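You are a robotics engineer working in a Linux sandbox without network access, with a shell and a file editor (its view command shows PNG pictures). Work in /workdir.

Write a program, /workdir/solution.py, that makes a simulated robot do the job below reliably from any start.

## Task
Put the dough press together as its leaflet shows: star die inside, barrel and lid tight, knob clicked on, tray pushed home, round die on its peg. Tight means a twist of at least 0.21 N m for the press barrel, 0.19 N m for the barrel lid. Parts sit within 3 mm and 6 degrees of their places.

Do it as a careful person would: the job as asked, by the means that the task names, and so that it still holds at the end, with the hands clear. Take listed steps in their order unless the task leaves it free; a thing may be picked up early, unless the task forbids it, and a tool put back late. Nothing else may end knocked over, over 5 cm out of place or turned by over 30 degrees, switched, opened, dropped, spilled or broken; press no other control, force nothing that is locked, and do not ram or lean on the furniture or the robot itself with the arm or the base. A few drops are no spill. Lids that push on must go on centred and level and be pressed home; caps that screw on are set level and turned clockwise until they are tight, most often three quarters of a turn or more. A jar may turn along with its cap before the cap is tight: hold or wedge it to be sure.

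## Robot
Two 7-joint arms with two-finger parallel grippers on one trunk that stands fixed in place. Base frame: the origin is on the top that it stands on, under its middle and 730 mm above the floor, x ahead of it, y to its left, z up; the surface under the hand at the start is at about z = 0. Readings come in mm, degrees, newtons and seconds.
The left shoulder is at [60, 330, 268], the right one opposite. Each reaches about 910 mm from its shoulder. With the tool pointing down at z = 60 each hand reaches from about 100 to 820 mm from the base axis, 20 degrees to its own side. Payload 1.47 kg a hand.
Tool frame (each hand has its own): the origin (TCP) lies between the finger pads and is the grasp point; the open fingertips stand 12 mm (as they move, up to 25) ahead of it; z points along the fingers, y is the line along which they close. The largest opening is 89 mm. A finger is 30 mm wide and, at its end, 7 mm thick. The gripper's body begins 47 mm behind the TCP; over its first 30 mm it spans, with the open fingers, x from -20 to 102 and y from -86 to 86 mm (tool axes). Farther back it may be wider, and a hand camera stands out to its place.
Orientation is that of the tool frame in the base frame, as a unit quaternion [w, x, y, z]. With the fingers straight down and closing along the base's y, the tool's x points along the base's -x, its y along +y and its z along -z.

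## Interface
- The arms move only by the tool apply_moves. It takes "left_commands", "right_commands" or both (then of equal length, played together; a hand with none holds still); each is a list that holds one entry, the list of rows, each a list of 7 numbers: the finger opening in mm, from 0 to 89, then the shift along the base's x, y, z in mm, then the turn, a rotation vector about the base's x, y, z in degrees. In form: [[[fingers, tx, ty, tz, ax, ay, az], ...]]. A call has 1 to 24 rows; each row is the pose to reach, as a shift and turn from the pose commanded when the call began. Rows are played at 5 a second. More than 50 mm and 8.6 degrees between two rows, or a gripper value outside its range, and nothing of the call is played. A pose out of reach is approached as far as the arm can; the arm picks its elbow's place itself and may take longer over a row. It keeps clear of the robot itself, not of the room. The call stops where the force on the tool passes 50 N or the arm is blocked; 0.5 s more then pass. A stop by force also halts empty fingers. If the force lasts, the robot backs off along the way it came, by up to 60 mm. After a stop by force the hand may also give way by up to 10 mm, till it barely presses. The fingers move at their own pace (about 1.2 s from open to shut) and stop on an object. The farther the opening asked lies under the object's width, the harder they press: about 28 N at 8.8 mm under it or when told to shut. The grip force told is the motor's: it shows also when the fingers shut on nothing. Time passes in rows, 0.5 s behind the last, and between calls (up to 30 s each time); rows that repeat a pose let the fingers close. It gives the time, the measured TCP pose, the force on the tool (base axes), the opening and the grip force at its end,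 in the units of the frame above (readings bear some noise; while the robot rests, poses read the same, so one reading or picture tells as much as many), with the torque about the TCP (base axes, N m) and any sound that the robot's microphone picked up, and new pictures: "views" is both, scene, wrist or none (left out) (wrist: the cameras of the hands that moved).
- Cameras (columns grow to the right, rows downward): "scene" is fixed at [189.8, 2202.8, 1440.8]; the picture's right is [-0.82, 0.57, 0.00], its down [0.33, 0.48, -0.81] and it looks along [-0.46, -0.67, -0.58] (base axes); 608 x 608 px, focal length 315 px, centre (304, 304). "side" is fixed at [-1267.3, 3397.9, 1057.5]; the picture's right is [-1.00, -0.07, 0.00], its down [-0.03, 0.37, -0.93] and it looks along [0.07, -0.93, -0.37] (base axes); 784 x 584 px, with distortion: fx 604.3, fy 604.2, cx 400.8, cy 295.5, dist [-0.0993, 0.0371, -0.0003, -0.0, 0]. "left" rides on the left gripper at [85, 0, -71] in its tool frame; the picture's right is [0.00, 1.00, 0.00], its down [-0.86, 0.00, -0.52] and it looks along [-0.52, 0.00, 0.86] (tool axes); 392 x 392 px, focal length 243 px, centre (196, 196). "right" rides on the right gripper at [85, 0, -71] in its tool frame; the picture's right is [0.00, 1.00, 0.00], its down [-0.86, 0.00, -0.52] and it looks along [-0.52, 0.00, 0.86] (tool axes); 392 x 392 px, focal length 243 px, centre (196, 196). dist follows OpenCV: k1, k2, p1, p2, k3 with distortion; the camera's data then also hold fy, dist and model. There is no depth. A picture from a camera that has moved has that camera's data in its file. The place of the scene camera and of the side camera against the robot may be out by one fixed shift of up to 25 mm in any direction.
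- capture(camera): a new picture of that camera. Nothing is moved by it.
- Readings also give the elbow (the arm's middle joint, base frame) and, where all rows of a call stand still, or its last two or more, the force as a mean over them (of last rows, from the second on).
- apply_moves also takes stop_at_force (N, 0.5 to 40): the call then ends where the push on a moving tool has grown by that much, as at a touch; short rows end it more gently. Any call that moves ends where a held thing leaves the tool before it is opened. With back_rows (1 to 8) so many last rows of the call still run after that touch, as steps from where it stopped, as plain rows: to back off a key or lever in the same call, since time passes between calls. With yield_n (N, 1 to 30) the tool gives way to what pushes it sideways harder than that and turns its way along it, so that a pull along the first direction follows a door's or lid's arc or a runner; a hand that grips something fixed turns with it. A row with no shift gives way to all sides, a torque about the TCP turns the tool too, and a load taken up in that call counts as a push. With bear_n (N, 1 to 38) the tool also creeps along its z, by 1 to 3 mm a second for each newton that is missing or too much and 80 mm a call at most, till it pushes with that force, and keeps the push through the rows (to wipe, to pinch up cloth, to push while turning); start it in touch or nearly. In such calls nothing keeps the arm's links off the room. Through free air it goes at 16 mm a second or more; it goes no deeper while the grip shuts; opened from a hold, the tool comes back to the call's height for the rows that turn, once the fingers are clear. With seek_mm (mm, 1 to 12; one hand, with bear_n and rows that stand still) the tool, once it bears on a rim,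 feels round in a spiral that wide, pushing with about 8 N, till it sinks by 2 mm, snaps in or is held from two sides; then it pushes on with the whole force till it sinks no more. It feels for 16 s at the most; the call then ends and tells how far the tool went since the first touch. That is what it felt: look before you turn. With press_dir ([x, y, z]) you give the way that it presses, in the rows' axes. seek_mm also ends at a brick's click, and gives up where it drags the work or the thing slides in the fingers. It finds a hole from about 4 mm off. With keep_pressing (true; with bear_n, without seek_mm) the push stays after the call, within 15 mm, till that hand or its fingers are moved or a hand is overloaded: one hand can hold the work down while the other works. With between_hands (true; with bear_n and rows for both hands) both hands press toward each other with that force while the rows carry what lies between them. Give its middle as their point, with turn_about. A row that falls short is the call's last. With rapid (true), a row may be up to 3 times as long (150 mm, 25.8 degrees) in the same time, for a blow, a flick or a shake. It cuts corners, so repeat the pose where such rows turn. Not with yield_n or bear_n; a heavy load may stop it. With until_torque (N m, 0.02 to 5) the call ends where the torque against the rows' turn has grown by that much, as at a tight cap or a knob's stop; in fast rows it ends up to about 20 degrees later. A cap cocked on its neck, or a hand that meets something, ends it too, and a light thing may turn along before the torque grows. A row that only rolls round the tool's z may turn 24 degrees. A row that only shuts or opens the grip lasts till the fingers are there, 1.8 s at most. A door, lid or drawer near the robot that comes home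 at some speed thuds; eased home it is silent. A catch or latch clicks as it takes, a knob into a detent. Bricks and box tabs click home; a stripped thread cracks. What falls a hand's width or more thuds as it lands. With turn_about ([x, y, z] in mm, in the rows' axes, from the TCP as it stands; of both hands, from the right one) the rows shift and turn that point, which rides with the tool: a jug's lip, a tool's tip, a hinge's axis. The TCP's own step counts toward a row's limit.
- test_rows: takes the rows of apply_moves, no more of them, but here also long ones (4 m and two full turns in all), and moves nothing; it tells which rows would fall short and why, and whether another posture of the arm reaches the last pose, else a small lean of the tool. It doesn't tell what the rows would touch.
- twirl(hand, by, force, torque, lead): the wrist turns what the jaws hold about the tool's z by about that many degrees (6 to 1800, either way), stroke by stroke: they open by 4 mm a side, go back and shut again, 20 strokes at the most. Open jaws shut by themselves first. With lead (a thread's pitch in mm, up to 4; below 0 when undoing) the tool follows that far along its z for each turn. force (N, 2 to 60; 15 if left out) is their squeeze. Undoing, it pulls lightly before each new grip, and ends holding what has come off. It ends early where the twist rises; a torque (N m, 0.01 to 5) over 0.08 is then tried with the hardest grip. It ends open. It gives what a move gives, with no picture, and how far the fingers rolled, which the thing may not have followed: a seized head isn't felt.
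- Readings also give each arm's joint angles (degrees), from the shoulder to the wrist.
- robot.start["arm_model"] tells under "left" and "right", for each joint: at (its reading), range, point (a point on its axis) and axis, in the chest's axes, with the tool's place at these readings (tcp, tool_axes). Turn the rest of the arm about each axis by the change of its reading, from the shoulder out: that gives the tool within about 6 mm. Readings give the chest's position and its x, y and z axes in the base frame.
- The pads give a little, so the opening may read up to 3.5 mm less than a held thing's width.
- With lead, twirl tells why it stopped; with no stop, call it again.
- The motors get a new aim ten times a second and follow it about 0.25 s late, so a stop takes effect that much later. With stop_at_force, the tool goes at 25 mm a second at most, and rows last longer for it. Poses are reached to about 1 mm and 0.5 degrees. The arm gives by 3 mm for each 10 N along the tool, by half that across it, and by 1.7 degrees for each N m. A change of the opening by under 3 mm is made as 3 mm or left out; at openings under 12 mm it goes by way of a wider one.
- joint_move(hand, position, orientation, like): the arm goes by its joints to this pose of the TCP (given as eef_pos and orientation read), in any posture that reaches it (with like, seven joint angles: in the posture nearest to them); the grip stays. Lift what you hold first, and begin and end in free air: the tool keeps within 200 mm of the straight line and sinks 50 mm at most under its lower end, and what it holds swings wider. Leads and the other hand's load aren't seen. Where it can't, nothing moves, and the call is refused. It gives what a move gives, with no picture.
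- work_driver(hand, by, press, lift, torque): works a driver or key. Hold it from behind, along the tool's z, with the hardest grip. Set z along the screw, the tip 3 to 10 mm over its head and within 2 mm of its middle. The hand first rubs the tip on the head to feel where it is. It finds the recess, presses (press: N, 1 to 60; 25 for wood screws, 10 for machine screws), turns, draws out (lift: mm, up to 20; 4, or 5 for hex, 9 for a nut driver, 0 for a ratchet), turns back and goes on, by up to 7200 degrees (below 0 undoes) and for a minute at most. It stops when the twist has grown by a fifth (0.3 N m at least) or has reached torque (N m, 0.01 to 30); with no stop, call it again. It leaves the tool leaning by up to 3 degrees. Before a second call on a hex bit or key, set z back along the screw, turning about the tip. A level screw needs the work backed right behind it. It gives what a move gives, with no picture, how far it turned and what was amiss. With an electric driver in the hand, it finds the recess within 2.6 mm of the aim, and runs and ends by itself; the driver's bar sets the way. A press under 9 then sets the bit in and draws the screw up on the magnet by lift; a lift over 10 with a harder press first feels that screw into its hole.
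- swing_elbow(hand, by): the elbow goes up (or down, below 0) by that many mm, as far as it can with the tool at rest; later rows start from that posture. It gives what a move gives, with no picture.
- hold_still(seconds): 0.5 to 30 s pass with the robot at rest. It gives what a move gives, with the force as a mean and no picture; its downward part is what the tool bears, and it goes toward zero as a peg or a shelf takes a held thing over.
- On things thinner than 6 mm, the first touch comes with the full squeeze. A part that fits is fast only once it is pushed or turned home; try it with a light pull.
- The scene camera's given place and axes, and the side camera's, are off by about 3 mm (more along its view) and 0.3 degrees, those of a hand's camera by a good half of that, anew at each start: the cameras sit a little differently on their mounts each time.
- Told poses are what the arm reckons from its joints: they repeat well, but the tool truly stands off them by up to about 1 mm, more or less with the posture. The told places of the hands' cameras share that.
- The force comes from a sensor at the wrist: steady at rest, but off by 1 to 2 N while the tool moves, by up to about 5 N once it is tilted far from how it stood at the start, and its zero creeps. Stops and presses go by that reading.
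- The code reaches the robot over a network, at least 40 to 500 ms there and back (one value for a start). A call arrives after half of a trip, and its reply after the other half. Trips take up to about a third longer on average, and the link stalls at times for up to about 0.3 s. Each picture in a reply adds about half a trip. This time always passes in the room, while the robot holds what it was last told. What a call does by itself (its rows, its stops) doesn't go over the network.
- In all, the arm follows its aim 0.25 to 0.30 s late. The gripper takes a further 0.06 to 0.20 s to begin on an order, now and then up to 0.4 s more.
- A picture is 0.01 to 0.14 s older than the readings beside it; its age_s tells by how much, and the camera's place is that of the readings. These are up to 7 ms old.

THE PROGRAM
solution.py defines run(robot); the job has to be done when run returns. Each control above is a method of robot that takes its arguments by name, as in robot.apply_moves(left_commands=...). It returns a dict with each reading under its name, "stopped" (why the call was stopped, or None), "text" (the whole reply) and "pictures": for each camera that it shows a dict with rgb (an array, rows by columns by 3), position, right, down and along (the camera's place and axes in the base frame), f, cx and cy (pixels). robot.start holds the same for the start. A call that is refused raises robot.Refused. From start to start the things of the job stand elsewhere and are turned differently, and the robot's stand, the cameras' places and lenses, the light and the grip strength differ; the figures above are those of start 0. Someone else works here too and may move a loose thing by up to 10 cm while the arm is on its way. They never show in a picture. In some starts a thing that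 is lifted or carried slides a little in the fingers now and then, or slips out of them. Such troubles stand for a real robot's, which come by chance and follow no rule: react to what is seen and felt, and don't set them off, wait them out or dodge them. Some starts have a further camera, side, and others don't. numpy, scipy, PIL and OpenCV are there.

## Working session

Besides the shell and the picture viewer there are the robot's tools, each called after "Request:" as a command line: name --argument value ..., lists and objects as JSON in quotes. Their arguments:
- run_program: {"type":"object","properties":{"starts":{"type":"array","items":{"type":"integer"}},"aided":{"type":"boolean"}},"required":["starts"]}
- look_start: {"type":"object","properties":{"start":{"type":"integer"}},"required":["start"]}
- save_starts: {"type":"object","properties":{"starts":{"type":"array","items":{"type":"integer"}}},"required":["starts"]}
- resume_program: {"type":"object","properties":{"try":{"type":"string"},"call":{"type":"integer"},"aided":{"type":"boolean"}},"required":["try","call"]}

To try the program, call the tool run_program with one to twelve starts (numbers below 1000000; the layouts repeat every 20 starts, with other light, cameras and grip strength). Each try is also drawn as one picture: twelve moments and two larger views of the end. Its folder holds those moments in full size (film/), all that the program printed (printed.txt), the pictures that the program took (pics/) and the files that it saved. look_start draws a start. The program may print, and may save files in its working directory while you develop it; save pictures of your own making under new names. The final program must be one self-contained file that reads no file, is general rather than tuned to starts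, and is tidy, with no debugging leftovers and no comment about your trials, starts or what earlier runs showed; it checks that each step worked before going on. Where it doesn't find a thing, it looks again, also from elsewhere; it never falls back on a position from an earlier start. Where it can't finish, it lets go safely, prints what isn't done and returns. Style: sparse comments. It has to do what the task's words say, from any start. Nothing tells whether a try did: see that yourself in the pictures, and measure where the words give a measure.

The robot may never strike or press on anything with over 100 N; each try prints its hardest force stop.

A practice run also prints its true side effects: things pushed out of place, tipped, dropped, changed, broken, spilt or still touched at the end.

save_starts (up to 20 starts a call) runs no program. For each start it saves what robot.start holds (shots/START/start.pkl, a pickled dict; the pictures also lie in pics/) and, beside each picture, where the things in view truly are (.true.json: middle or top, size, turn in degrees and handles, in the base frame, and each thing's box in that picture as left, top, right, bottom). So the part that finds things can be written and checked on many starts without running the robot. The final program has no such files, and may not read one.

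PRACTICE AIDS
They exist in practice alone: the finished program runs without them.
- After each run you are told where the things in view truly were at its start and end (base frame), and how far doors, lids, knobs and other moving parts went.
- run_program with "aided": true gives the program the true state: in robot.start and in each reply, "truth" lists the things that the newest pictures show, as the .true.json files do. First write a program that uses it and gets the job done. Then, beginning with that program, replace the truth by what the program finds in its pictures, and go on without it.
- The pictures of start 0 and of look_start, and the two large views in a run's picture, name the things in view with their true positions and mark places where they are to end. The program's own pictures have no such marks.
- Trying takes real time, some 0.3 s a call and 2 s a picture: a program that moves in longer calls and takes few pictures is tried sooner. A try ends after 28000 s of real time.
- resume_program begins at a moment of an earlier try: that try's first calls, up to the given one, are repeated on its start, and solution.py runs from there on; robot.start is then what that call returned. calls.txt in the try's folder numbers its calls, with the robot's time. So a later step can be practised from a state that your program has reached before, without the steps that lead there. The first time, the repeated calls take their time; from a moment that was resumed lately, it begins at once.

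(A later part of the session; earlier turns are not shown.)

```bash
cd /workdir; cat dev/p5_find.py dev/p6_look.py
```

```text
# Finding things

def nudge(values):
    return Pose(np.asarray(values[:3], float), Rotation.from_rotvec(np.radians(values[3:6])).as_matrix())


def part_misfit(view, outline, part, pose):
    """A flat part's side may be too dark to show, so its outline may lie anywhere across that side."""
    whole = view.misfit(outline, part.at(pose))
    if part.face is None:
        return whole
    face = pose.at(part.face if pose.R[2, 2] > 0 else 2 * part.middle - part.face)
    face = view.misfit(outline, [face])
    return np.where(whole > 0, whole, np.where(face < 0, face, 0.1 * whole))


def blob_misfit(sights, part, pose):
    """Misfit of the outlines in (view, blob) pairs; where another colour borders one, it may hide the part."""
    misfits = []
    for view, blob in sights:
        some = slice(None, None, max(1, len(blob.outline) // 80))
        misfit = part_misfit(view, blob.outline[some], part, pose) - 0.2
        misfits.append(np.where(blob.beside[some] & (misfit < 0), 0.3 * misfit, misfit))
    return np.concatenate(misfits)


def bare_share(view, part, pose):
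    """How much of the part's silhouette lacks its colour."""
    own = view.mask(part.colour)
    shown = view.paint(part.at(pose)) & ~view.blind & (own | ~view.screened)
    lacking = shown & ~own
    return (lacking.sum() - 0.5 * (lacking & view.coloured).sum()) / (shown.sum() + 20)


def fit_pose(sights, part, guess, freedoms):
    """Fit the first so many of x, y, yaw, z and the two tilts. Returns the pose and its misfit in mm."""
    middle = guess.at(part.middle)

    def moved(values):
        x, y, yaw, z, roll, pitch = np.r_[values, np.zeros(6 - freedoms)]
        return nudge([*(middle + [x, y, z]), roll, pitch, yaw]) * guess.shifted(-middle)

    fit = least_squares(lambda x: np.r_[blob_misfit(sights, part, moved(x)), 0.03 * x], np.zeros(freedoms),
                        loss="soft_l1", f_scale=0.5, max_nfev=25, method="dogbox")
    pose = moved(fit.x)
    error = np.sqrt(np.minimum(fit.fun[:-freedoms] ** 2, 36).mean()) * np.mean([v.scale(middle) for v, _ in sights])
    return pose, error + 10 * max(0.0, np.mean([bare_share(v, part, pose) for v, _ in sights]) - 0.4)


def fit_resting(sights, name, rest, middle, freedoms):
    """Fit the part in this resting pose, turned any way about the vertical."""
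    part = PARTS[name]
    yaws = range(0, 360, 20) if name == TRAY or 1 < rest.tilt < 179 else [0]
    guesses = [upright(*middle[:2], yaw, middle[2] - rest.at(part.middle)[2]) * rest for yaw in yaws]
    costs = np.array([np.abs(blob_misfit(sights, part, guess)).mean() for guess in guesses])
    best = int(np.argmin(costs))
    tries = {best, (best + len(yaws) // 2) % len(yaws)}
    return min((fit_pose(sights, part, guesses[k], freedoms) for k in tries), key=lambda fit: fit[1])


def crossing(sights):
    """The point nearest to the lines of sight to these blobs, and how far they miss it."""
    across = [np.eye(3) - np.outer(*[view.ray(blob.centre)] * 2) for view, blob in sights]
    eyes = [view.camera.p for view, _ in sights]
    point = np.linalg.solve(sum(across) + 1e-6 * np.eye(3), sum(a @ eye for a, eye in zip(across, eyes)))
    return point, max(norm(a @ (point - eye)) for a, eye in zip(across, eyes))


def right_way_up(views, part, pose):
    """A lid or tray has the same outline both ways up; tell them by whether the face in view is the open one."""
    flipped = pose * Pose(2 * part.middle, turn(Y, 180))
    outward = np.sign(part.cavity[0, 0, 2] - 1)
    facing = [(outward * p.R[:, 2] @ (view.camera.p - p.p) / norm(view.camera.p - p.p), view, p, q)
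              for view in views for p, q in ((pose, flipped), (flipped, pose))]
    facing.sort(key=lambda f: -f[0])
    contrasts = []
    for cosine, view, open_up, _ in facing:
        if cosine > facing[0][0] - 0.15 and open_up is facing[0][2]:
            value, own = (view.sample(image, open_up.at(part.cavity)) for image in (view.value, view.mask(part.colour)))
            contrasts += list((1 - value.min(1) / np.maximum(value.max(1), 1))[own[:, :3].max(1) > 0.5])
    return facing[0][2] if not contrasts or np.median(contrasts) > 0.16 else facing[0][3]


def by_socket(views, pose):
    """The knob's outline tells little of how it is turned, but its socket shows as a dark spot."""
    part = PARTS[KNOB]
    middle = pose.at(part.middle)
    turns = np.array([turn(Z, yaw) @ turn(Y, tilt) for tilt in range(60, 181, 6) for yaw in range(0, 360, 6)])
    rings = middle + np.einsum("nab,rkb->rnka", turns, np.array([lathe((r, 0))[::5] for r in (2, 9)]) - part.middle)
    darkness = 0
    for view in views:
        inner, outer = np.percentile(view.sample(view.value, rings), 25, 2)
        facing = turns[:, :, 2] @ (middle - view.camera.p) / norm(middle - view.camera.p)
        seen = (facing > 0.2) & (view.sample(view.mask(part.colour), rings[1]).mean(1) > 0.7)
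        darkness += seen * np.maximum(0.85 - inner / np.maximum(outer, 1), 0)
    R = turns[darkness.argmax()] if darkness.max() > 0.08 else pose.R if 60 < pose.tilt < 130 else np.eye(3)
    return Pose(middle - R @ part.middle, R)


def fit_anywhere(sights, name, bench):
    """The pose of a part that may lie any way up and on anything, from two views or more; and its misfit in mm."""
    def ranked(fits):
        return sorted(((pose, error + 3 * (not bench.possible(name, pose))) for pose, error in fits), key=lambda fit: fit[1])

    part, middle = PARTS[name], crossing(sights)[0]
    seats = [bench.stand * SEATS[name].pose().shifted(-back * X) for back in ((0, 30, 60, 90) if name == TRAY else (0,))]
    fits = ranked([fit_resting(sights, name, rest, middle, 4) for rest in resting_poses(name)]
                  + [fit_pose(sights, part, seat, 4) for seat in seats])
    askew = ranked(fit_pose(sights, part, pose, 6) for pose, _ in fits[:3])[0]
    level = askew[1] > 0.7 * fits[0][1] - 0.1 or norm(askew[0].R[2] - fits[0][0].R[2]) < 0.08
    pose, error = fits[0] if level else askew
    views = [view for view, _ in sights]
    if name == KNOB:
        pose = by_socket(views, pose)
    elif part.cavity is not None:
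        pose = fit_pose(sights, part, right_way_up(views, part, pose), 4 if level else 6)[0]
    elif part.height < 15 and pose.tilt > 90:
        pose = pose * Pose(2 * part.middle, turn(Y, 180))
    sunk = min((ground - part.lowest(pose) for ground in bench.grounds(pose.at(part.middle))), key=abs)
    return pose.shifted(sunk * Z * (abs(sunk) < (6 if level and name == LID else 2.5))), error


def fit_slide(view, part, guess):
    """How far a held part hangs below its guessed pose, or None where the view doesn't show it there."""
    points = np.vstack([np.empty((0, 2))] + [blob.outline[::2] for blob in view.blobs(part.colour)])
    if len(points) < 30:
        return None
    slides = np.arange(-12.0, 15.0, 0.5)
    hits = np.array([np.exp(-(part_misfit(view, points, part, guess.shifted(-s * Z)) / 1.5) ** 2).sum() for s in slides])
    weights = np.maximum(hits - 0.7 * hits.max() - 0.3 * np.median(hits), 0) * (np.abs(slides - slides[hits.argmax()]) < 3)
    slide = weights @ slides / max(weights.sum(), 1e-9)
    return slide if hits.max() > 12 and bare_share(view, part, guess.shifted(-slide * Z)) < 0.55 else None


def stand_blob(view):
    blobs = [b for b in view.blobs("blue") if len(b.outline) > 150 and b.area * (view.camera.p[2] / view.f) ** 2 > 14000]
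    return max(blobs, key=lambda b: b.area, default=None)


def fit_stand(view, guess=None):
    """The stand's pose as this view shows it, or None."""
    blob = stand_blob(view)
    if blob is None:
        return None
    if guess is None:
        guess = upright(*(view.on_level(blob.centre, 40)[:2] + [10, 30]))
    outline = blob.outline[::2]
    x = np.r_[guess.p[:2], heading(guess.R[:, 0]), 0, 0]
    for loss in ("soft_l1", "cauchy"):
        fit = least_squares(lambda x: np.r_[view.misfit(outline, [upright(*x[:4]).at(p) for p in STAND]) - x[4],
                                            x[3] / 2, x[4]], x, loss=loss, f_scale=0.5, max_nfev=30)
        x = fit.x
    return upright(*x[:4]) if np.mean(np.abs(fit.fun) < 0.8) > 0.6 else None


def calibrate(views, stand):
    """From several views of the stand: its pose, and how each camera truly sits on its hand."""
    outlines = [stand_blob(view).outline[::3] for _, view in views]

    def misfit(x):
        fixes = dict(zip(HANDS, x[3:17].reshape(2, 7)))
        residuals = [f / [2, 2, 4, 0.2, 0.2, 0.2, 1.0] * 0.3 for f in fixes.values()] + [x[17:] * 0.3 / 0.4]
        for (hand, view), outline, play in zip(views, outlines, x[17:].reshape(-1, 3)):
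            pieces = [upright(*x[:3]).at(p) + play for p in STAND]
            residuals.append(0.3 * (view.misfit(outline, pieces, view.told * nudge(fixes[hand])) - fixes[hand][6]))
        return np.concatenate(residuals)

    x = np.r_[stand.p[:2], heading(stand.R[:, 0]), np.zeros(14 + 3 * len(views))]
    x = least_squares(misfit, x, loss="soft_l1", f_scale=0.3, max_nfev=15).x
    return upright(*x[:3]), {hand: nudge(f) for hand, f in zip(HANDS, x[3:17].reshape(2, 7))}


def fit_leaflet(view, stand):
    """The leaflet's pose, from the blue plan printed near its foot, and the misfit in mm."""
    best = None, np.inf
    for blob in view.blobs("blue"):
        spot = view.on_level(blob.centre, 45)
        if blob.hidden > 0.15 or blob.area < 250 or not 100 < spot[0] - stand.p[0] < 300:
            continue
        outline = blob.outline[cv2.convexHull(blob.outline.astype(np.float32), returnPoints=False)[:, 0]]
        fit = least_squares(lambda x: view.misfit(outline, [upright(*x).at(LEAFLET_PLAN)]), spot[:2] + [-26, 100],
                            loss="soft_l1")
        error = np.abs(fit.fun).mean() * norm(spot - view.camera.p) / view.f
        if error < min(best[1], 4):
            best = upright(*fit.x), error
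    return best


# Looking round

YAWS = np.arange(-180.0, 180.0, 15.0)
# Places to look at, from the stand
SURVEY = [(-30, 270), (-50, -300), (-170, 60), (-170, -150), (130, 250), (100, -200), (-180, 280), (-150, -400),
          (110, 0), (60, -430), (260, 250), (260, -380)]
# And round the robot's own feet
NOOKS = [(90, 170), (90, -170), (190, 440), (190, -440), (-30, 170), (-30, -170)]


class Looker(Mover):
    """Keeps the bench's model up to date from the wrist cameras."""

    def __init__(self, robot):
        super().__init__(robot)
        self.doubt = {}

    def look_at(self, target, distance, yaws=YAWS, leans=(30, 15, 0), hands=HANDS):
        """A view of this point, by choice with the first of the leans; None where no camera gets there."""
        poses, options = [], []
        for yaw, lean in itertools.product(yaws, leans):
            R = turn(Z, yaw) @ turn(Y, lean) @ DOWN
            poses.append(Pose(np.asarray(target, float) - distance * R @ turn(Y, 9) @ CAMERA_ALONG - R @ CAMERA_AT, R))
        cramped = (self.tool_gap(poses, hand_balls(89)) < ROOM) | (self.headroom(poses, hand_balls(89)) < -10)
        extra = BARRED * cramped + np.tile(np.arange(len(leans)) / 2, len(yaws))
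        for hand in hands:
            _, q, cost = self.cheapest(hand, [[pose] for pose in poses], extra + 1.5 * (hand in self.parked))
            options.append((cost, hand, q))
        cost, hand, q = min(options, key=lambda option: option[0])
        if cost >= BARRED:
            return None
        self.travel(hand, q, None if self.opening[hand] > 80 else 89)
        return self.look(hand)

    def candidates(self, view, name):
        """Blobs of the part's colour that are neither on the leaflet, nor in the kit next door, nor another part."""
        bench, colour, found = self.bench, PARTS[name].colour, []
        others = {part: PARTS[part].at(pose) for part, pose in bench.parts.items() if part != name}
        twins = [piece for part, pieces in others.items() if PARTS[part].colour == colour for piece in pieces]
        for blob in view.blobs(colour):
            spot = view.on_level(blob.centre, 10)
            sight = np.linspace(view.camera.p, spot, 60)
            own = (view.misfit(blob.outline, twins) > 3) & (np.abs(view.misfit(blob.outline, view.screens)) > 4.5)
            on_table = -90 < spot[0] < bench.stand.p[0] + 385 and -600 < spot[1] - bench.stand.p[1] < 465
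            if own.sum() < 20 or norm(spot - view.camera.p) > 800 or not on_table:
                continue
            if BARREL in others and view.misfit(blob.outline, others[BARREL]).max() < 2 and name != PLUNGER:
                continue
            if bench.leaflet is not None and bench.leaflet_distance(sight).min() < -3:
                continue
            centre = blob.centre if own.all() else blob.outline[own].mean(0)
            found.append(Blob(int(blob.area * own.mean()), centre, blob.outline[own], blob.beside[own], blob.hidden))
        return found

    def sighting(self, view, name):
        """The least doubtful pose of the part in this view, as (doubt, pose), or None."""
        part, known, found = PARTS[name], self.bench.parts.get(name), []
        rests = [] if name in self.bench.tumbled else resting_poses(name)[:2 if part.height > 100 else 1]
        for blob in self.candidates(view, name):
            if blob.hidden > 0.45:
                continue
            fits = []
            if known is not None and norm(view.project(known.at(part.middle)) - blob.centre) * view.scale(known.p) < 60:
                fits.append(fit_pose([(view, blob)], part, known, 3))
            if not fits or fits[0][1] > 0.9:
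                for rest in rests:
                    middle = view.on_level(blob.centre, rest.at(part.middle)[2])
                    pose, error = fit_resting([(view, blob)], name, rest, middle, 3)
                    fits.append((pose, error + 0.4 * (known is not None)))
            found += [(error + 6 * blob.hidden + norm(pose.p - view.camera.p) / 200, pose) for pose, error in fits
                      if error < 2.2 and self.bench.possible(name, pose)]
        return min(found, key=lambda sighting: sighting[0], default=None)

    def note(self, view):
        """Bring the loose parts up to date from this view; returns the names seen."""
        bench, seen = self.bench, set()
        for name in STEPS:
            loose = name not in bench.fitted and all(load.name != name for load in self.load.values() if load)
            sighting = loose and self.sighting(view, name)
            if not sighting:
                continue
            (doubt, pose), old = sighting, bench.parts.get(name)
            moved = 0 if old is None else norm(old.p - pose.p)
            if moved < 130 or self.doubt[name] > 4.5:
                seen.add(name)
                if old is None or doubt < self.doubt[name] + 0.5 or moved > 15 and doubt < 4.5:
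                    bench.parts[name], self.doubt[name] = pose, doubt
        return seen

    def find_stand(self):
        spots = [(350, 60, 0), (330, -120, 0), (300, 220, 0), (330, -260, 0)]
        for view in itertools.chain(map(self.look, HANDS), (self.look_at(spot, 430) for spot in spots)):
            blob = view and stand_blob(view)
            stand = fit_stand(view) if blob and blob.hidden < 0.4 else None
            if stand is not None and abs(stand.p[2]) < 12:
                return upright(*stand.p[:2], heading(stand.R[:, 0]))
        raise Trouble("the stand was not found")

    def survey(self):
        """Find the stand, tune both cameras on it, and find the leaflet and the parts."""
        bench, views = self.bench, []
        bench.stand = self.find_stand()
        for hand in ("right", "left"):
            outward = heading(bench.stand.p - self.arms[hand].foot)
            for yaw in sorted((60, 180, 300), key=lambda a: a * self.arms[hand].inward):
                view = self.look_at(bench.stand.at([-15, -35, 30]), 300, outward + yaw + np.array([-20, 0, 20]), (15, 0), [hand])
                if view and fit_stand(view, bench.stand):
                    views.append((hand, view))
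        if any(sum(h == hand for h, _ in views) < 2 for hand in HANDS):
            raise Trouble("the stand could not be seen from enough sides")
        bench.stand, self.fix = calibrate(views, bench.stand)
        for hand, view in views:
            view.camera = view.told * self.fix[hand]
        bench.leaflet = min((fit_leaflet(view, bench.stand) for _, view in views), key=lambda fit: fit[1])[0]
        for y in (-60, -160, 40):
            view = bench.leaflet is None and self.look_at(bench.stand.at([150, y, 40]), 380, leans=(15, 0))
            if view:
                bench.leaflet = fit_leaflet(view, bench.stand)[0]
        for _, view in views:
            self.note(view)
        self.search(STEPS, [bench.stand.at([x, y, 0]) for x, y in SURVEY])

    def search(self, names, spots):
        """Look at these spots till the parts are all seen well."""
        for spot in spots:
            if all(name in self.bench.parts and self.doubt[name] < 4.5 for name in names):
                return
            view = self.look_at(spot, 430)
            if view:
                self.note(view)

    def examine(self, name, first):
        """Look from three sides at what a (view, blob) pair shows; take it for the part if its shape fits."""
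        sights, spot = [first], first[0].on_level(first[1].centre, 20)
        for yaw in (0, 120, 240):
            yaws = yaw + np.arange(-50, 51, 20)
            view = self.look_at(spot, 280, yaws, (0, 15, -15)) or self.look_at(spot, 400, yaws, (-15, -30, 30, 45))
            pairs = [(view, blob) for blob in self.candidates(view, name) if blob.hidden < 0.45] if view else []
            pairs = [pair for pair in pairs if crossing(sights + [pair])[1] < 25]
            if pairs:
                sights.append(max(pairs, key=lambda pair: pair[1].area))
                spot = np.clip(crossing(sights)[0], spot - [80, 80, 20], spot + [80, 80, 200])
        if len(sights) > 1:
            pose, error = fit_anywhere(sights[len(sights) > 2:], name, self.bench)
            if error < 3:
                self.bench.parts[name], self.doubt[name] = pose, 4.0

    def hunt(self, name, spots):
        """Look at these spots for a part that may have come to rest on anything and any way up."""
        self.bench.tumbled.add(name)
        for spot in spots:
            view = self.look_at(spot, 430)
            blobs = self.candidates(view, name) if view else []
            for blob in sorted(blobs, key=lambda blob: -blob.area)[:2]:
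                if name not in self.bench.parts and blob.area * view.scale(spot) ** 2 > 150:
                    self.examine(name, (view, blob))
            if name in self.bench.parts:
                return

    def locate(self, name):
        bench = self.bench
        if name not in bench.parts:
            last = bench.last_seen.get(name, bench.stand.p)
            spots = [last] + [bench.stand.at([x, y, 0]) for x, y in SURVEY] + [np.array([x, y, 0]) for x, y in NOOKS]
            spots.sort(key=lambda spot: norm(spot - last))
            if name not in bench.tumbled:
                self.search([name], spots[:4])
            if name not in bench.parts:
                self.hunt(name, spots)
        if name not in bench.parts:
            raise Missing(f"the {name} was not found")
        return bench.parts[name]

    def still_there(self, hand, name):
        """Look again; whether the part is about where it was."""
        before, view = self.bench.parts[name], self.look(hand)
        self.doubt[name] += 2
        if name not in self.note(view) and bare_share(view, PARTS[name], before) > 0.55:
            self.bench.forget(name)
            return False
        now = self.bench.parts[name]
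        return norm(now.p - before.p) < 10 and norm(rotvec(now.R @ before.R.T)) < 10
```

```bash
cd /workdir; cat dev/p7_hands.py
```

```text
# Picking up and setting down

LEANS = (0, 15, -15, 30, -30, 45, -45, 56, -56)
GRIP = 14.0
COLLAR = 59.0
FINGERTIPS = np.array([(x, y, 0) for x in (-15, 15) for y in (-7, 7)])


@dataclass
class Grasp(Pose):
    """The tool's pose in a part's frame, the part's width there, and how little the grasp is liked."""
    width: float
    cost: float = 0.0

    @property
    def opening(self):
        return max(self.width + 12, 30)


def tips_at(tips, R, width, cost=0.0):
    return Grasp(tips - tip_reach(width) * R[:, 2], R, width, cost)


def holds(name, pose):
    """For a part in this pose: the lines the fingers can close along, and spots for the pads with its width there."""
    part, up = PARTS[name], pose.R[2]
    if name == TRAY and abs(up[1]) > 0.7:
        return [Z], [(part.middle + [x, 20 * np.sign(up[1]), 0], part.height) for x in (42, -42)]
    if name == TRAY:
        return [Y], [(part.middle + x * X, part.width) for x in (0, 32, -32)]
    lines = [turn(Z, heading(up) + spin) @ Y for spin in range(0, 180, 12)]
    heights = {BARREL: (44, 60, 80), PLUNGER: (45, 65, 85, 104)}.get(name, [part.height / 2])
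    spots = [(height * Z, part.width) for height in heights] + [(12 * Z, COLLAR)] * (name == BARREL and pose.tilt > 45)
    return [line for line in lines if abs(line @ up) < 0.6], spots[-1:] if pose.tilt > 135 else spots


def free_grasps(name, pose, rest, leans=LEANS):
    """Grasps that keep the fingertips off the ground both in this pose and in that resting pose."""
    lines, spots = holds(name, pose)
    grounds = [(p.R[2], PARTS[name].lowest(p) - p.p[2]) for p in (pose, rest)]
    grasps = []
    for y, (spot, width), lean in itertools.product(lines, spots, leans):
        z = turn(y, lean) @ np.cross(y, np.cross(y, pose.R[2]))
        z /= norm(z)
        x = np.cross(y, z)
        if any(z @ up > -0.45 for up, _ in grounds):
            continue
        room = [min(((spot + u * x) @ up - level - 3 - 15 * abs(x @ up) - (width / 2 + 13) * abs(y @ up)) / -(z @ up)
                    for up, level in grounds) for u in (0, 9, -9)]
        deepest, u = max(zip(np.minimum(room, 14), (0, 9, -9)), key=lambda option: option[0] - abs(option[1]) / 9)
        for depth, roll in itertools.product([deepest, 4][:int(deepest > -1) + int(deepest > 9)], (1, -1)):
            grasps.append(tips_at(spot + u * x + depth * z, np.c_[roll * x, roll * y, z], width,
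                                  (14 - depth) / 3 + abs(lean) / 30 + 8 * abs(y @ pose.R[2]) + 4 * (width == COLLAR or spot[2] > 90)))
    return grasps


def righted(name, pose):
    """The pose in which to let go of a part so that it ends on its foot; a squat one falls the last of the way."""
    tilt = {STAR_DIE: 35, ROUND_DIE: 35, KNOB: 20, LID: 20}.get(name, 0) * (pose.tilt > 60)
    return PARTS[name].resting((turn(Z, heading(pose.R[2])) @ turn(Y, tilt)).T if tilt else np.eye(3))


def clears(name, pose, grasp):
    """Whether the gripper can come straight down to this grasp and shut without meeting the part elsewhere."""
    pieces, balls = PARTS[name].pieces, hand_balls(grasp.opening)
    way = (pose * grasp).at(balls[:, :3]) + LIFTS[:6, None, None] * Z
    if (solid_distance(way, pose, pieces) - balls[:, 3]).min() < 0.5:
        return False
    if len(pieces) == 1 or grasp.width == COLLAR:
        return True
    balls = hand_balls(grasp.width)
    return (solid_distance(grasp.at(balls[:, :3]), upright(), pieces[:1]) - balls[:, 3]).min() > 4


def gripper_gap(first, second):
    """Room between two grippers that hold one part by these grasps, as one comes and as the other goes."""
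    ours, theirs = hand_balls(first.opening), hand_balls(second.opening)
    return min((norm(first.backed(a).at(ours[:, :3])[:, None] - second.backed(b).at(theirs[:, :3]))
                - ours[:, 3:] - theirs[:, 3]).min() for a, b in ((0, 0), (0, 15), (0, 35), (15, 0), (35, 0)))


class Hands(Looker):
    def descents(self, hand, poses, opening, skip=(), load=None):
        """For tool poses near things: the posture over each, and the cost of going straight down from there."""
        balls = hand_balls(opening)
        q, cost = np.zeros((len(poses), 7)), np.full(len(poses), 2 * BARRED)
        heights = (placed(poses, balls, 0)[..., 2] - balls[:, 3]).min(1)
        clear = np.nonzero((self.tool_gap(poses, balls, skip) >= 1.5) & (heights >= 0.5))[0]
        if len(clear):
            poses = [poses[k] for k in clear]
            lifts = self.lifts(poses, self.tool_balls(hand, load), 35) if load else self.lifts(poses, balls, 110)
            things = np.min([self.tool_gap(poses, balls, skip, share * lifts) for share in (0, 0.1, 0.25, 0.5, 0.75, 1)], 0)
            q[clear], cost[clear] = self.postures(hand, [[pose.shifted(lift * Z), pose] for pose, lift in zip(poses, lifts)])
            cost[clear] += crowding(things)
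        return q, cost

    def choose(self, name, grasps, afterwards):
        """The cheapest hand, grasp and posture over it; afterwards(hand, grasp) is the cost of what follows."""
        pose, options, best, least = self.bench.parts[name], [], None, BARRED
        grasps = [grasp for grasp in grasps if clears(name, pose, grasp)]
        for hand, opening in itertools.product(HANDS, {grasp.opening for grasp in grasps}):
            alike = [grasp for grasp in grasps if grasp.opening == opening]
            q, cost = self.descents(hand, [pose * grasp for grasp in alike], opening, [name])
            options += zip(cost + [grasp.cost for grasp in alike], itertools.repeat(hand), alike, q)
        for k, (cost, hand, grasp, q) in enumerate(sorted(options, key=lambda option: option[0])):
            if cost > least - 1.5 or best and k > 40:
                break
            cost += afterwards(hand, grasp)
            if cost < least:
                best, least = (hand, grasp, q), cost
        if best is None:
            raise Awkward(f"there was no way to take the {name}")
        return best

    def close_on(self, hand, goal, grasp):
        """Move in to the goal and shut the fingers. Returns whether they now hold something of the right width."""
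        if self.touch(hand, goal, 8, 5):
            return False
        self.grip(hand, grasp.width - GRIP)
        return abs(self.width(hand) - grasp.width + 1.5) < 4

    def pick(self, name, grasps, afterwards):
        """Take the part by one of these grasps and lift it. Returns the hand, or None where it has to be sought anew."""
        part, bench = PARTS[name], self.bench
        hand, grasp, q = self.choose(name, grasps, afterwards)
        self.travel(hand, q, grasp.opening)
        if not self.still_there(hand, name):
            return None
        self.go(hand, (bench.parts[name] * grasp).shifted(55 * Z))
        if not self.still_there(hand, name):
            return None
        pose = bench.parts[name]
        self.go(hand, (pose * grasp).shifted(50 * Z))
        view = self.close_on(hand, pose * grasp, grasp) and self.look(hand)
        if not view or bare_share(view, part, pose) > 0.6:
            self.grip(hand, grasp.opening + 6)
            self.go(hand, (pose * grasp).shifted(55 * Z))
            bench.forget(name)
            self.whim += 2
            return None
        held = view.tool.inverse() * bench.parts.pop(name)
        held.p[1] = grasp.inverse().p[1]
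        sag = None if name == PLUNGER else fit_slide(view, part, view.tool * held)
        self.load[hand] = Load(name, held, self.width(hand), settled(name, pose), sag)
        self.rise(hand)
        return hand

    def check_hold(self, hand):
        """See whether the part has slid in the fingers since it was taken, and allow for it."""
        load, view = self.load[hand], self.look(hand)
        sag = None if load.sag is None else fit_slide(view, PARTS[load.name], view.tool * load.held)
        if sag is not None and abs(sag - load.sag) > 2:
            load.held = load.held.shifted((load.sag - sag) * view.tool.R[2])

    def let_go(self, hand, pose):
        """Open the fingers and leave the part in this pose."""
        load, self.load[hand] = self.load[hand], None
        self.bench.parts[load.name], self.doubt[load.name] = pose, 3.0
        self.grip(hand, max(load.width + 14, 30))

    def free_spots(self, hands, name):
        """Clear places on the table that these arms reach with ease."""
        bench = self.bench
        spots = np.array([(x, y, 0) for x in range(200, 601, 40) for y in range(-520, 441, 40)], float)
        room = np.min([np.minimum(bench.room_distance(spots + z * Z), bench.clutter_distance(spots + z * Z, [name]))
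                       for z in (10, 60)], 0)
        cost = np.max([np.abs(norm(spots - self.arms[hand].foot) - 400) for hand in hands], 0) \
            + norm(spots - bench.stand.p) / 3 + 4 * np.maximum(0, 130 - room) + 1000 * (room < 75)
        return spots[np.argsort(cost)[:12:2]]

    def set_down_plan(self, hand, load, then=()):
        """The best place to rest the load so that one of the (hand, grasp) pairs in then can take it again.

        Returns its pose there, a posture over it, and the cost."""
        then = [pair for pair in then if pair[0] == hand] or then
        spots = self.free_spots({hand, *(h for h, _ in then)}, load.name)
        frames = [upright(*spot[:2], yaw) for spot in spots for yaw in YAWS[::2]]
        places, rest = [frame * load.rest for frame in frames], settled(load.name, load.rest)
        poses = [place * load.held.inverse() for place in places]
        q, cost = self.descents(hand, poses, max(load.width + 14, 30), [load.name], load)
        cost += np.arange(len(places)) // 12 / 4
        if then:
            cost += np.min([self.descents(h, [f * rest * g for f in frames], g.opening, [load.name])[1] for h, g in then], 0)
        best = int(np.argmin(cost))
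        return places[best], q[best], cost[best]

    def set_down(self, hand, then=()):
        load = self.load[hand]
        place, q, cost = self.set_down_plan(hand, load, then)
        if cost >= BARRED:
            place, q, cost = self.set_down_plan(hand, load)
        if cost >= BARRED:
            raise Trouble(f"there was no place to set the {load.name} down")
        self.travel(hand, q)
        goal = place * load.held.inverse()
        self.go(hand, goal.shifted(25 * Z))
        self.touch(hand, goal.shifted(-14 * Z))
        self.let_go(hand, place)
        self.go(hand, self.aim[hand].backed(50).shifted(10 * Z))
        if load.name in self.bench.tumbled:
            self.bench.forget(load.name)

    def move(self, name, rest, then=()):
        """Take the part and set it on a free spot in this resting pose."""
        def afterwards(hand, grasp):
            return self.set_down_plan(hand, Load(name, grasp.inverse(), grasp.width, rest))[2] + 8 * (hand not in dict(then or [(hand, 0)]))

        hand = self.pick(name, free_grasps(name, self.bench.parts[name], rest), afterwards)
        if hand:
            self.load[hand].rest = rest
            self.set_down(hand, then)

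    def meeting(self, giver, first, seconds):
        """Where the hands can meet in the air: the part's pose, the taker's grasp and each arm's posture before it."""
        taker, options = other(giver), []
        spots = [np.array([x, y, z]) for x in (250, 330) for y in (-120, 0, 120) for z in (250, 340)]
        turns = [turn(Z, 90 * self.arms[taker].inward + swing) @ turn(Y, pitch) @ turn(Z, roll)
                 for swing in (-25, 25) for pitch in (90, 130) for roll in range(0, 360, 45)]
        for second in seconds:
            places = [Pose(spot, R) * second.inverse() for spot in spots for R in turns]
            q, cost = {}, np.array([place.p[2] / 100 for place in places])
            for hand, grasp in ((giver, first), (taker, second)):
                tracks = [[(place * grasp).backed(80), place * grasp] for place in places]
                q[hand], strain = self.postures(hand, tracks)
                for poses in zip(*tracks):
                    cost += strain / 2 + crowding(self.tool_gap(poses, hand_balls(grasp.opening)) - ROOM)
            for k in np.argsort(cost)[:20]:
                if between(self.arms[giver].balls(q[giver][k]), self.arms[taker].balls(q[taker][k])[0])[0] > ROOM:
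                    options.append((cost[k], places[k], second, {hand: q[hand][k] for hand in HANDS}))
        cost, *plan = min(options, key=lambda option: option[0], default=[BARRED])
        if cost >= BARRED:
            raise Trouble("there was no place for the hands to meet")
        return plan

    def turn_over(self, name, then):
        """Take a part that lies the wrong way up, pass it to the other hand and set it on its foot."""
        pose, seconds = self.bench.parts[name], free_grasps(name, upright(), upright(), (0,))

        def partners(grasp):
            merits = [min(gripper_gap(grasp, second), 12) - second.cost / 3 for second in seconds]
            return [seconds[k] for k in np.argsort(merits)[:-3:-1] if merits[k] > 1]

        giver = self.pick(name, free_grasps(name, pose, pose, LEANS[:5]), lambda _, grasp: BARRED * (not partners(grasp)))
        if not giver:
            return
        taker, load = other(giver), self.load[giver]
        first = load.held.inverse()
        first = Grasp(first.p, first.R, load.width)
        place, second, postures = self.meeting(giver, first, partners(first))
        self.travel(giver, postures[giver])
        self.grip(taker, second.opening + 4)
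        self.follow(taker, postures[taker])
        self.go(giver, place * first)
        self.go(taker, (place * second).backed(40))
        if not self.close_on(taker, place * second, second):
            self.grip(taker, second.opening + 4)
            self.go(taker, (place * second).backed(80))
            raise Trouble(f"the {name} could not be passed to the other hand")
        self.load = {giver: None, taker: Load(name, second.inverse(), self.width(taker), upright())}
        self.grip(giver, first.opening)
        self.go(giver, (place * first).backed(80))
        self.go(taker, (place * second).backed(80))
        self.set_down(taker, then)

    def ways_out(self, name):
        """Straight ways along which the part can slide, the one that ends in the most open place first."""
        bench, pose, ways = self.bench, self.bench.parts[name], []
        points, middle = pose.at(PARTS[name].points) + 3 * Z, pose.at(PARTS[name].middle)

        def room(points):
            feet = [rod_distance(points, arm.foot, arm.foot + 260 * Z, 62) for arm in self.arms.values()]
            return np.min([bench.room_distance(points), bench.clutter_distance(points, [name]), *feet])

        for yaw in YAWS:
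            steps = np.arange(15.0, 121, 15)[:, None] * (turn(Z, yaw) @ X)
            free = np.logical_and.accumulate([room(points + step) > min(room(points), 0) - 1 for step in steps])
            if free[1]:
                end = middle + steps[free][-1]
                ways.append((room(end + [[0, 0, 30], [0, 0, 70]]) - norm(end[:2] - [300, 0]) / 4, steps[free][-1]))
        return [way for _, way in sorted(ways, key=lambda way: -way[0])]

    def drag(self, name):
        """Press shut fingertips on a part that they can't get round, and draw it toward open table."""
        part, pose, balls = PARTS[name], self.bench.parts[name], hand_balls(0)
        middle, starts = pose.at(part.middle), []
        ends = [40 * X, -40 * X] if name == TRAY else [35 * Z, -35 * Z] if part.height > 100 else []
        for spot in [middle] + [pose.at(part.middle + end) for end in ends]:
            column = spot + np.arange(70, -1, -1)[:, None] * Z
            top = column[np.argmax(solid_distance(column, pose, part.pieces) < 0)] - (3 if part.cavity is None else 11) * Z
            for yaw, lean, roll in itertools.product(YAWS, (20, 40, 55), range(0, 360, 90)):
                R = turn(Z, yaw) @ turn(Y, lean) @ DOWN @ turn(Z, roll)
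                corners = FINGERTIPS @ R.T
                starts.append(tips_at(top - corners[corners[:, 2].argsort()[:2]].mean(0), R, 0))
        reaches = {hand: self.descents(hand, starts, 0, [name]) for hand in HANDS}
        for way, hand in itertools.product(self.ways_out(name)[:5], sorted(HANDS, key=lambda hand: reaches[hand][1].min())):
            q, cost = reaches[hand]
            some = np.argsort(cost)[:30]
            tracks = [[starts[k].shifted(share * way) for share in np.linspace(0, 1, 5)] for k in some]
            cost = cost[some] + self.postures(hand, tracks)[1] + [crowding(self.tool_gap(t, balls, [name]).min()) for t in tracks]
            if cost.min() < BARRED:
                break
        else:
            raise Awkward(f"there was no way to get at the {name}")
        best = some[cost.argmin()]
        self.travel(hand, q[best], 0)
        self.bench.forget(name, middle + way)
        self.go(hand, starts[best].shifted(30 * Z))
        if self.touch(hand, starts[best].shifted(-12 * Z)):
            self.go(hand, self.aim[hand].shifted(-1.5 * Z))
        self.line(hand, self.aim[hand].shifted(way), 4, stop_at_force=15)

    def straighten(self, name, then):
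        """Bring the part a step nearer to standing on its foot where one of the pairs in then can take it."""
        pose = self.bench.parts[name]
        rest = settled(name, pose)
        with suppress(Awkward):
            if pose.tilt > 115 or name == TRAY and abs(pose.R[2, 1]) > 0.7:
                return self.turn_over(name, then)
            return self.move(name, righted(name, pose), then)
        with suppress(Awkward):
            if rest.tilt > 1:
                righting = [g for g in free_grasps(name, rest, righted(name, rest), (45, -45)) if g.width != COLLAR]
                return self.move(name, rest, list(itertools.product(HANDS, righting[-4:])))
        self.drag(name)
```

```bash
cd /workdir; cat dev/p8_job.py dev/dbg.py
```

```text
# The job

# Heights of the fingertips over a round part's foot as it is put in place
TIPS = {STAR_DIE: [4.5], BARREL: [62, 80], PLUNGER: [92], LID: [3], KNOB: [4], ROUND_DIE: [2.5]}
# Where the tray's middle is along its rails as it is set on the plate, and how far its ends are from the middle
MOUTH, TRAY_END = -120.0, 56.0


def seating_grasps(name):
    """Grasps by which the part can be put in place: from above, or across the tray with the fingertips over the rails."""
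    width = PARTS[name].width
    if name != TRAY:
        return [tips_at(height * Z, turn(Z, yaw) @ DOWN, width, 3 * k) for k, height in enumerate(TIPS[name]) for yaw in YAWS]
    grasps = []
    for end, x, lean, roll in itertools.product((0, 180), (-44, -33, -22), (-10, 0, 10, 20, 30), (0, 180)):
        tips = turn(Z, end) @ [x, 0, 11 + 15 * abs(np.sin(np.radians(lean)))]
        grasps.append(tips_at(tips, turn(Z, end) @ turn(Y, -lean) @ DOWN @ turn(Z, roll), width))
    return grasps


class Job(Hands):
    def foot(self, hand):
        """The pose of the held part in the stand's frame."""
        return self.bench.stand.inverse() * self.pose(hand) * self.load[hand].held

    def seating_plan(self, hand, load):
        """How best to bring the load to its seat: its pose at the end, a posture to begin from, and the cost."""
        if load.name == TRAY:
            return self.sliding_plan(hand, load)
        seat, grasp = SEATS[load.name], load.held.inverse()
        places = [self.bench.stand * seat.pose(yaw) for yaw in YAWS]
        poses = [place * grasp for place in places]
        balls = hand_balls(max(load.width + 14, 30))
        things = self.tool_gap(poses, balls[balls[:, 2] < -15], [load.name])
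        lift = seat.entry + 35 - seat.z
        lift -= min(0, self.headroom(poses, self.tool_balls(hand, load), lift).min())
        best, q, cost = self.cheapest(hand, [[pose.shifted(lift * Z), pose] for pose in poses], crowding(things))
        return places[best], q, cost

    def sliding_plan(self, hand, load):
        """The tray is slid in as far as the gripper has room, if it can be till the plate bears it."""
        grasp, stops = load.held.inverse(), np.linspace(MOUTH, SEATS[TRAY].x, 34)
        yaw = 180 * (grasp.at(tip_reach(load.width) * Z)[0] > 0)
        places = [self.bench.stand * upright(x, 0, yaw, PLATE_TOP) for x in stops]
        poses = [place * grasp for place in places]
        balls = hand_balls(load.width + 14)
        balls[balls[:, 2] < -30, 3] += 2.5
        room = np.minimum.accumulate(self.tool_gap(poses, balls, [TRAY]))
        last = max(int((room > 0.5).sum()) - 1, 0)
        q, cost = self.descents(hand, poses[:1], load.width, [TRAY], load)
        cost = cost[0] + self.postures(hand, [[poses[0], poses[last]]])[1][0] / 2
        return places[last], q[0], cost + (len(stops) - last) / 8 + max(0, -72 - stops[last]) + BARRED * (stops[last] < -79)

    def fetch(self, name):
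        """Find the part, set it right if need be, take it and bring it to the press. Returns the hand and its goal."""
        def seating(hand, grasp):
            return self.seating_plan(hand, Load(name, grasp.inverse(), grasp.width, upright()))[2]

        def uses():
            return [pair for pair in itertools.product(HANDS, grasps[::len(grasps) // 8]) if seating(*pair) < BARRED]

        grasps = seating_grasps(name)
        for _ in range(8):
            try:
                pose = self.locate(name)
                if pose.tilt > 3 or name == TRAY and pose.p[2] > 5:
                    raise Awkward(f"the {name} does not stand on its foot")
                hand = self.pick(name, grasps, seating)
            except Awkward:
                self.straighten(name, uses())
                continue
            if hand:
                place, q, cost = self.seating_plan(hand, self.load[hand])
                if cost < BARRED:
                    self.travel(hand, q)
                    self.check_hold(hand)
                    return hand, place
                self.set_down(hand, uses())
        raise Trouble(f"the {name} could not be taken")

    def lower(self, name):
        """Fetch a round part and lower it till it rests where it should. Returns the hand, which has let go."""
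        (hand, place), seat = self.fetch(name), SEATS[name]
        load = self.load[hand]
        for feeling_round in (False, True) * 2:
            if feeling_round:
                self.play(hand, np.zeros((3, 6)), bear_n=8, seek_mm=5)
                self.go(hand, self.aim[hand].shifted(2 * Z))
            else:
                self.go(hand, (place * load.held.inverse()).shifted((seat.entry + 18 - seat.z) * Z))
            self.touch(hand, self.aim[hand].shifted((seat.z - 12 - self.foot(hand).p[2]) * Z))
            self.check_hold(hand)
            tips_on_neck = name == STAR_DIE and self.pose(hand).p[2] - tip_reach(load.width) < NECK_TOP + 1
            if self.foot(hand).p[2] < seat.z + seat.slack or tips_on_neck:
                self.let_go(hand, place)
                return hand
        raise Trouble(f"the {name} did not go down into its place")

    def feel(self, hand, top, R, opening):
        """Touch down with the fingertips on this point of the stand's frame. Returns how far over it they stopped."""
        goal = tips_at(self.bench.stand.at(top), R, opening)
        self.go(hand, Pose(np.r_[self.aim[hand].p[:2], goal.p[2] + 22], self.aim[hand].R))
        self.grip(hand, opening)
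        self.go(hand, goal.shifted(18 * Z))
        self.touch(hand, goal.shifted(-6 * Z), step=1.5)
        return self.pose(hand).p[2] - goal.p[2]

    def standing_out(self, hand, name):
        """How far a round part's top stands over its place."""
        seat, axes = SEATS[name], self.aim[hand].R
        R = turn(Z, heading(axes[:, 1]) - 90) @ DOWN
        return self.feel(hand, seat.pose().at(PARTS[name].height * Z), R, seat.feeler)

    def conclude(self, hand, name, fault):
        """Take the hand away, and count the part as fitted unless there is a fault."""
        self.go(hand, self.aim[hand].shifted(25 * Z))
        if fault:
            self.bench.forget(name, self.pose(hand).p)
            raise Trouble(f"the {name} {fault}")
        self.bench.fitted.add(name)

    def drop_in(self, name):
        hand = self.lower(name)
        self.conclude(hand, name, abs(self.standing_out(hand, name)) > 2.2 and "does not sit in its place")

    def twirl(self, hand, by, **options):
        text = self.call("twirl", hand=hand, by=by, force=15, lead=float(np.copysign(3, by)), **options)["text"]
        self.aimed(hand)
        self.opening[hand] = self.width(hand)
        return text

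    def screw_on(self, name):
        hand = self.lower(name)
        grasp, opening = self.aim[hand], self.opening[hand]
        tight = any("rose to the torque" in self.twirl(hand, 1100, torque=0.35) for _ in range(2))
        fault = abs(self.standing_out(hand, name)) > 2.2 or not tight
        if fault:
            self.go(hand, self.aim[hand].shifted(5 * Z))
            self.grip(hand, opening)
            self.touch(hand, grasp.shifted(-3 * Z))
            self.twirl(hand, -900)
            self.grip(hand, opening)
        self.conclude(hand, name, fault and "did not screw down tight")

    def click_on(self, name):
        hand, clicked = self.lower(name), False
        height = self.standing_out(hand, name)
        for force in (33, 40):
            if not clicked and height > -3:
                heard = "snap" in self.line(hand, self.aim[hand].shifted(-30 * Z), 1.5, stop_at_force=force)["text"]
                before, height = height, self.standing_out(hand, name)
                clicked = heard or before - height > 0.7
        self.conclude(hand, name, abs(height) > (2.2 if clicked else 1.0) and "did not click on")

    def push_home(self, x):
        """Push the tray, its middle now at x, to its stop with shut fingertips. Returns the hand and whether it is home."""
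        stand, home, balls, options = self.bench.stand, SEATS[TRAY].x, hand_balls(0), []
        rim = SEATS[TRAY].pose().at([-TRAY_END, 0, PARTS[TRAY].height])

        def behind(x, lean, roll):
            R = turn(Y, -lean) @ DOWN @ turn(Z, roll)
            corner = FINGERTIPS[np.argmax(FINGERTIPS @ R[0])] @ R.T
            return stand * tips_at(np.array([x - TRAY_END - corner[0], 0, 30 - corner[2]]), R, 0)

        for first, last, roll in itertools.product((-10, 0, 10, 20), (8, 16, 25), range(0, 360, 45)):
            poses = [behind(*step, roll) for step in np.linspace([x - 9, first], [home, last], 6)]
            feeling = tips_at(stand.at(rim), poses[-1].R, 0)
            room = self.tool_gap(poses + [feeling], balls[balls[:, 2] < -15], [TRAY]).min()
            options.append((crowding(room) + abs(last - first) / 15 + 2 * (roll % 90 > 0) + 2 * (roll % 180 > 0), poses[0], poses[-1]))
        extra, starts, ends = zip(*sorted(options, key=lambda option: option[0])[:30])
        plans = []
        for hand in HANDS:
            q, cost = self.descents(hand, starts, 0, [TRAY])
            cost += extra + self.postures(hand, list(zip(starts, ends)))[1] + 3 * (hand in self.parked)
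            plans += zip(cost, itertools.repeat(hand), q, starts, ends)
        cost, hand, q, start, end = min(plans, key=lambda plan: plan[0])
        if cost >= BARRED:
            raise Trouble("there was no room to push the tray home")
        self.travel(hand, q, 0)
        self.go(hand, start.shifted(30 * Z))
        if self.touch(hand, start, step=4):
            return hand, False
        self.touch(hand, end.shifted(6 * stand.R[:, 0]), 8, 3)
        tips = (stand.inverse() * self.pose(hand)).at(FINGERTIPS + tip_reach(0) * Z)
        short = home - TRAY_END - tips[:, 0].max()
        self.go(hand, self.aim[hand].shifted(-4 * stand.R[:, 0]))
        return hand, -4 < short < 2.8 and abs(self.feel(hand, rim, end.R, 0)) < 2.5

    def between_rails(self, hand):
        """Lower the tray's front onto the plate; where it lands on a rail, try a little to either side."""
        for side in (0, 1.5, -1.5, 0, 3, -3):
            self.go(hand, self.aim[hand].shifted((PLATE_TOP + 14 - self.foot(hand).p[2]) * Z))
            front = max(self.foot(hand).at([TRAY_END * X, -TRAY_END * X]), key=lambda end: end[0])
            self.go(hand, self.aim[hand].shifted((side - front[1]) * self.bench.stand.R[:, 1]))
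            self.line(hand, self.aim[hand].shifted(-18 * Z), 1.5, stop_at_force=4)
            if self.foot(hand).p[2] < PLATE_TOP + 3.5:
                return
        raise Trouble("the tray did not go down between its rails")

    def start_tray(self):
        """Fetch the tray, set its front on the plate and slide it between the rails. Returns how far along it is."""
        (hand, place), stand = self.fetch(TRAY), self.bench.stand
        way = stand.R[:, 0]
        reach = (place.p - stand.p) @ way
        mouth = (place * self.load[hand].held.inverse()).shifted((MOUTH - reach) * way)
        self.go(hand, mouth.shifted(24 * Z))
        self.check_hold(hand)
        self.between_rails(hand)
        self.touch(hand, self.aim[hand].shifted((reach - MOUTH) * way + Z), 8, 3)
        x = self.foot(hand).p[0]
        if x < min(reach - 5, -80):
            raise Trouble("the tray caught on its rails")
        self.let_go(hand, stand * upright(x, 0, 0, PLATE_TOP))
        self.go(hand, self.aim[hand].backed(35))
        return x

    def slide_in(self, name):
        pose = self.bench.stand.inverse() * self.locate(name)
        x, y, z = pose.p - PLATE_TOP * Z
        on_rails = x > -86 and abs(y) < 4 and abs(z) < 3 and pose.tilt < 4 and abs(pose.R[1, 0]) < 0.1
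        hand, home = self.push_home(x if on_rails else self.start_tray())
        self.bench.parts[name] = self.bench.stand * SEATS[name].pose()
        self.conclude(hand, name, not home and "is not home")

    def recover(self, name):
        """After trouble: put down what is held, look for the part anew, and plan a little differently from now on."""
        self.whim += 2
        self.call("hold_still", seconds=2.0)
        for hand in HANDS:
            self.aimed(hand)
        for hand, load in list(self.load.items()):
            if load:
                self.set_down(hand)
                self.bench.forget(load.name, self.pose(hand).p)
        self.bench.forget(name)

    def fit(self, name):
        step = {BARREL: self.screw_on, LID: self.screw_on, KNOB: self.click_on, TRAY: self.slide_in}.get(name, self.drop_in)
        troubles, self.whim, self.shunned = [], 0.0, []
        while len(troubles) < 12 and sum(isinstance(trouble, Missing) for trouble in troubles) < 2:
            try:
                if troubles:
                    self.recover(name)
                return step(name)
            except Trouble as trouble:
                troubles.append(trouble)
        raise troubles[-1]

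    def withdraw(self):
        """Leave nothing in the hands, and take them out of the way."""
        for hand in HANDS:
            for _ in range(3):
                try:
                    self.aimed(hand)
                    if self.load[hand]:
                        self.put_away(hand)
                    self.park(hand, self.joints(other(hand)))
                    break
                except Trouble:
                    self.whim += 2

    def put_away(self, hand):
        try:
            self.set_down(hand)
        except Trouble:
            if self.load[hand]:
                self.touch(hand, self.aim[hand].shifted(-self.aim[hand].p[2] * Z), step=4)
                self.let_go(hand, self.pose(hand) * self.load[hand].held)


def run(robot):
    job = Job(robot)
    try:
        job.survey()
        for name in STEPS:
            job.fit(name)
    except Trouble as trouble:
        print(f"Stopped, as {trouble}. Not fitted: {', '.join(name for name in STEPS if name not in job.bench.fitted)}.")
    job.withdraw()


import pickle as _pk, time as _time
np.set_printoptions(suppress=True,linewidth=200,precision=1)
_print=print; _LOG=open('log.txt','w')
def print(*a,**k):
    _print(*a,file=_LOG,flush=True)
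    if str(a[0]).startswith('Stopped'): _print(*a)
SHOTS=[]; TRUTH={}; NCALL=[0]
class _Robot:
    def __init__(s,r): s.r=r; s.start=r.start; s.Refused=r.Refused; s.job=None
    def __getattr__(s,control):
        def f(**a):
            import sys
            self=s.job
            fr=sys._getframe(2); names=[]
            while fr and len(names)<5 and fr.f_code.co_name not in('run','<module>'):
                if fr.f_code.co_name not in('play','<genexpr>','<lambda>','look','line','w','call','joint_move'): names.append(fr.f_code.co_name)
                fr=fr.f_back
            where='<'.join(names)
            try: r=getattr(s.r,control)(**a)
            except s.Refused as e:
                print('REFUSED',where,e); raise
            self.state.update(r); NCALL[0]+=1
            if r.get('truth'): TRUTH.update({o['name']:o for o in r['truth']})
            h=a.get('hand') or a.get('camera') or ('left' if 'left_commands' in a else 'right' if 'right_commands' in a else None)
            if control=='capture':
                L=self.load[h]
                SHOTS.append(dict(r['pictures'][h],hand=h,tag=where,pose=(self.pose(h).p,self.pose(h).R),st={k:v for k,v in self.state.items() if k not in('pictures','arm_model','text')},
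                  fix=self.fix[h] and (self.fix[h].p,self.fix[h].R),load=L and (L.name,L.held.p,L.held.R),truth=r.get('truth'),call=NCALL[0],
                  leaflet=self.bench.leaflet and (self.bench.leaflet.p,self.bench.leaflet.R),
                  stand=self.bench.stand and (self.bench.stand.p,self.bench.stand.R),parts={n:(p.p,p.R) for n,p in self.bench.parts.items()}))
                note=''
                if L and r.get('truth'):
                    n=L.name; T=self.pose(h); P=T*L.held
                    for o in r['truth']:
                        if o['name']==n: note=f" HELD {n} off(tool) {(np.array(o['centre'])-P.at(PARTS[n].middle))@T.R} tilt {o['tilt']} vs {P.tilt:.0f}"
                print(f'{NCALL[0]} shot{len(SHOTS)-1} {h} {where}'+note)
            elif control=='hold_still':
                if 'heard' in r['text']: print('heard while still',[l for l in r['text'].split('\n') if 'heard' in l])
            elif h:
                known=('clock','left_','right_','chest','head pan','left joints','right joints','hardest press','stops so far')
                extra=[l for l in r['text'].split('\n') if not l.startswith(known)]
                opt={k:v for k,v in a.items() if k not in('hand','position','orientation','like') and 'commands' not in k}
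                P=self.pose(h)
                print(f"{NCALL[0]} t{r['clock']} {h[0]} {where} {opt or ''} p{P.p} tilt{np.degrees(np.arccos(np.clip(-P.R[2,2],-1,1))):.1f} F{np.array(r[h+'_force'])} M{r[h+'_moment']} w{self.width(h)}/{r[h+'_finger_force']} q{self.joints(h).round().astype(int).tolist()}"+(f" like-err{np.abs(self.joints(h)-a['like']).max():.0f}" if 'like' in a else '')+(' !! '+' | '.join(extra) if extra else ''))
            return r
        return f
_init=Mover.__init__
def _i(self,robot):
    robot=_Robot(robot); robot.job=self; _init(self,robot)
Mover.__init__=_i
_ti=Trouble.__init__
def _t(self,*a): _ti(self,*a); print('TROUBLE',type(self).__name__,*a)
Trouble.__init__=_t
def _wrap(cls,name,show):
    f=getattr(cls,name)
    def w(self,*a,**k):
        t=_time.process_time(); r=f(self,*a,**k); m=show(self,a,r)
        if m is not None: print(name.upper(),m,f'cpu{_time.process_time()-t:.1f}')
        return r
    setattr(cls,name,w)
def _cmp(self,n):
    p=self.bench.parts.get(n); o=TRUTH.get(n)
    return f"{n} {p and p.at(PARTS[n].middle)} tilt {p and round(p.tilt)} truth {o and (o['centre'],o['tilt'])}"
_wrap(Job,'feel',lambda s,a,r:f'{r:.1f}')
_wrap(Job,'push_home',lambda s,a,r:f'from {a[0]:.1f} {r[1]}')
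_wrap(Job,'foot',lambda s,a,r:f'{s.load[a[0]].name} {r.p}')
_wrap(Job,'examine',lambda s,a,r:_cmp(s,a[0]))
_wrap(Job,'choose',lambda s,a,r:_cmp(s,a[0])+f' {r[0]} n{len(a[1])}')
_wrap(Job,'route',lambda s,a,r:'none' if not r else f'{len(r)}' if len(r)>1 else None)
_wrap(Job,'meeting',lambda s,a,r:f'{r[0].p}')
_wrap(Job,'survey',lambda s,a,r:f'{s.bench.stand.p} {heading(s.bench.stand.R[:,0]):.2f} leaflet {s.bench.leaflet and s.bench.leaflet.p} {s.doubt}')
_fs=fit_slide
def fit_slide(*a):
    r=_fs(*a); print('SLIDE',r); return r
def _save():
    _pk.dump(SHOTS,open('shots.pkl','wb'))
_run=run
def run(robot):
    t=_time.process_time()
    try: _run(robot)
    except Exception as e:
        import traceback; print(traceback.format_exc()); _print('EXC',repr(e)[:150])
    finally:
        _save(); print('cpu',round(_time.process_time()-t),'calls',NCALL[0])
```

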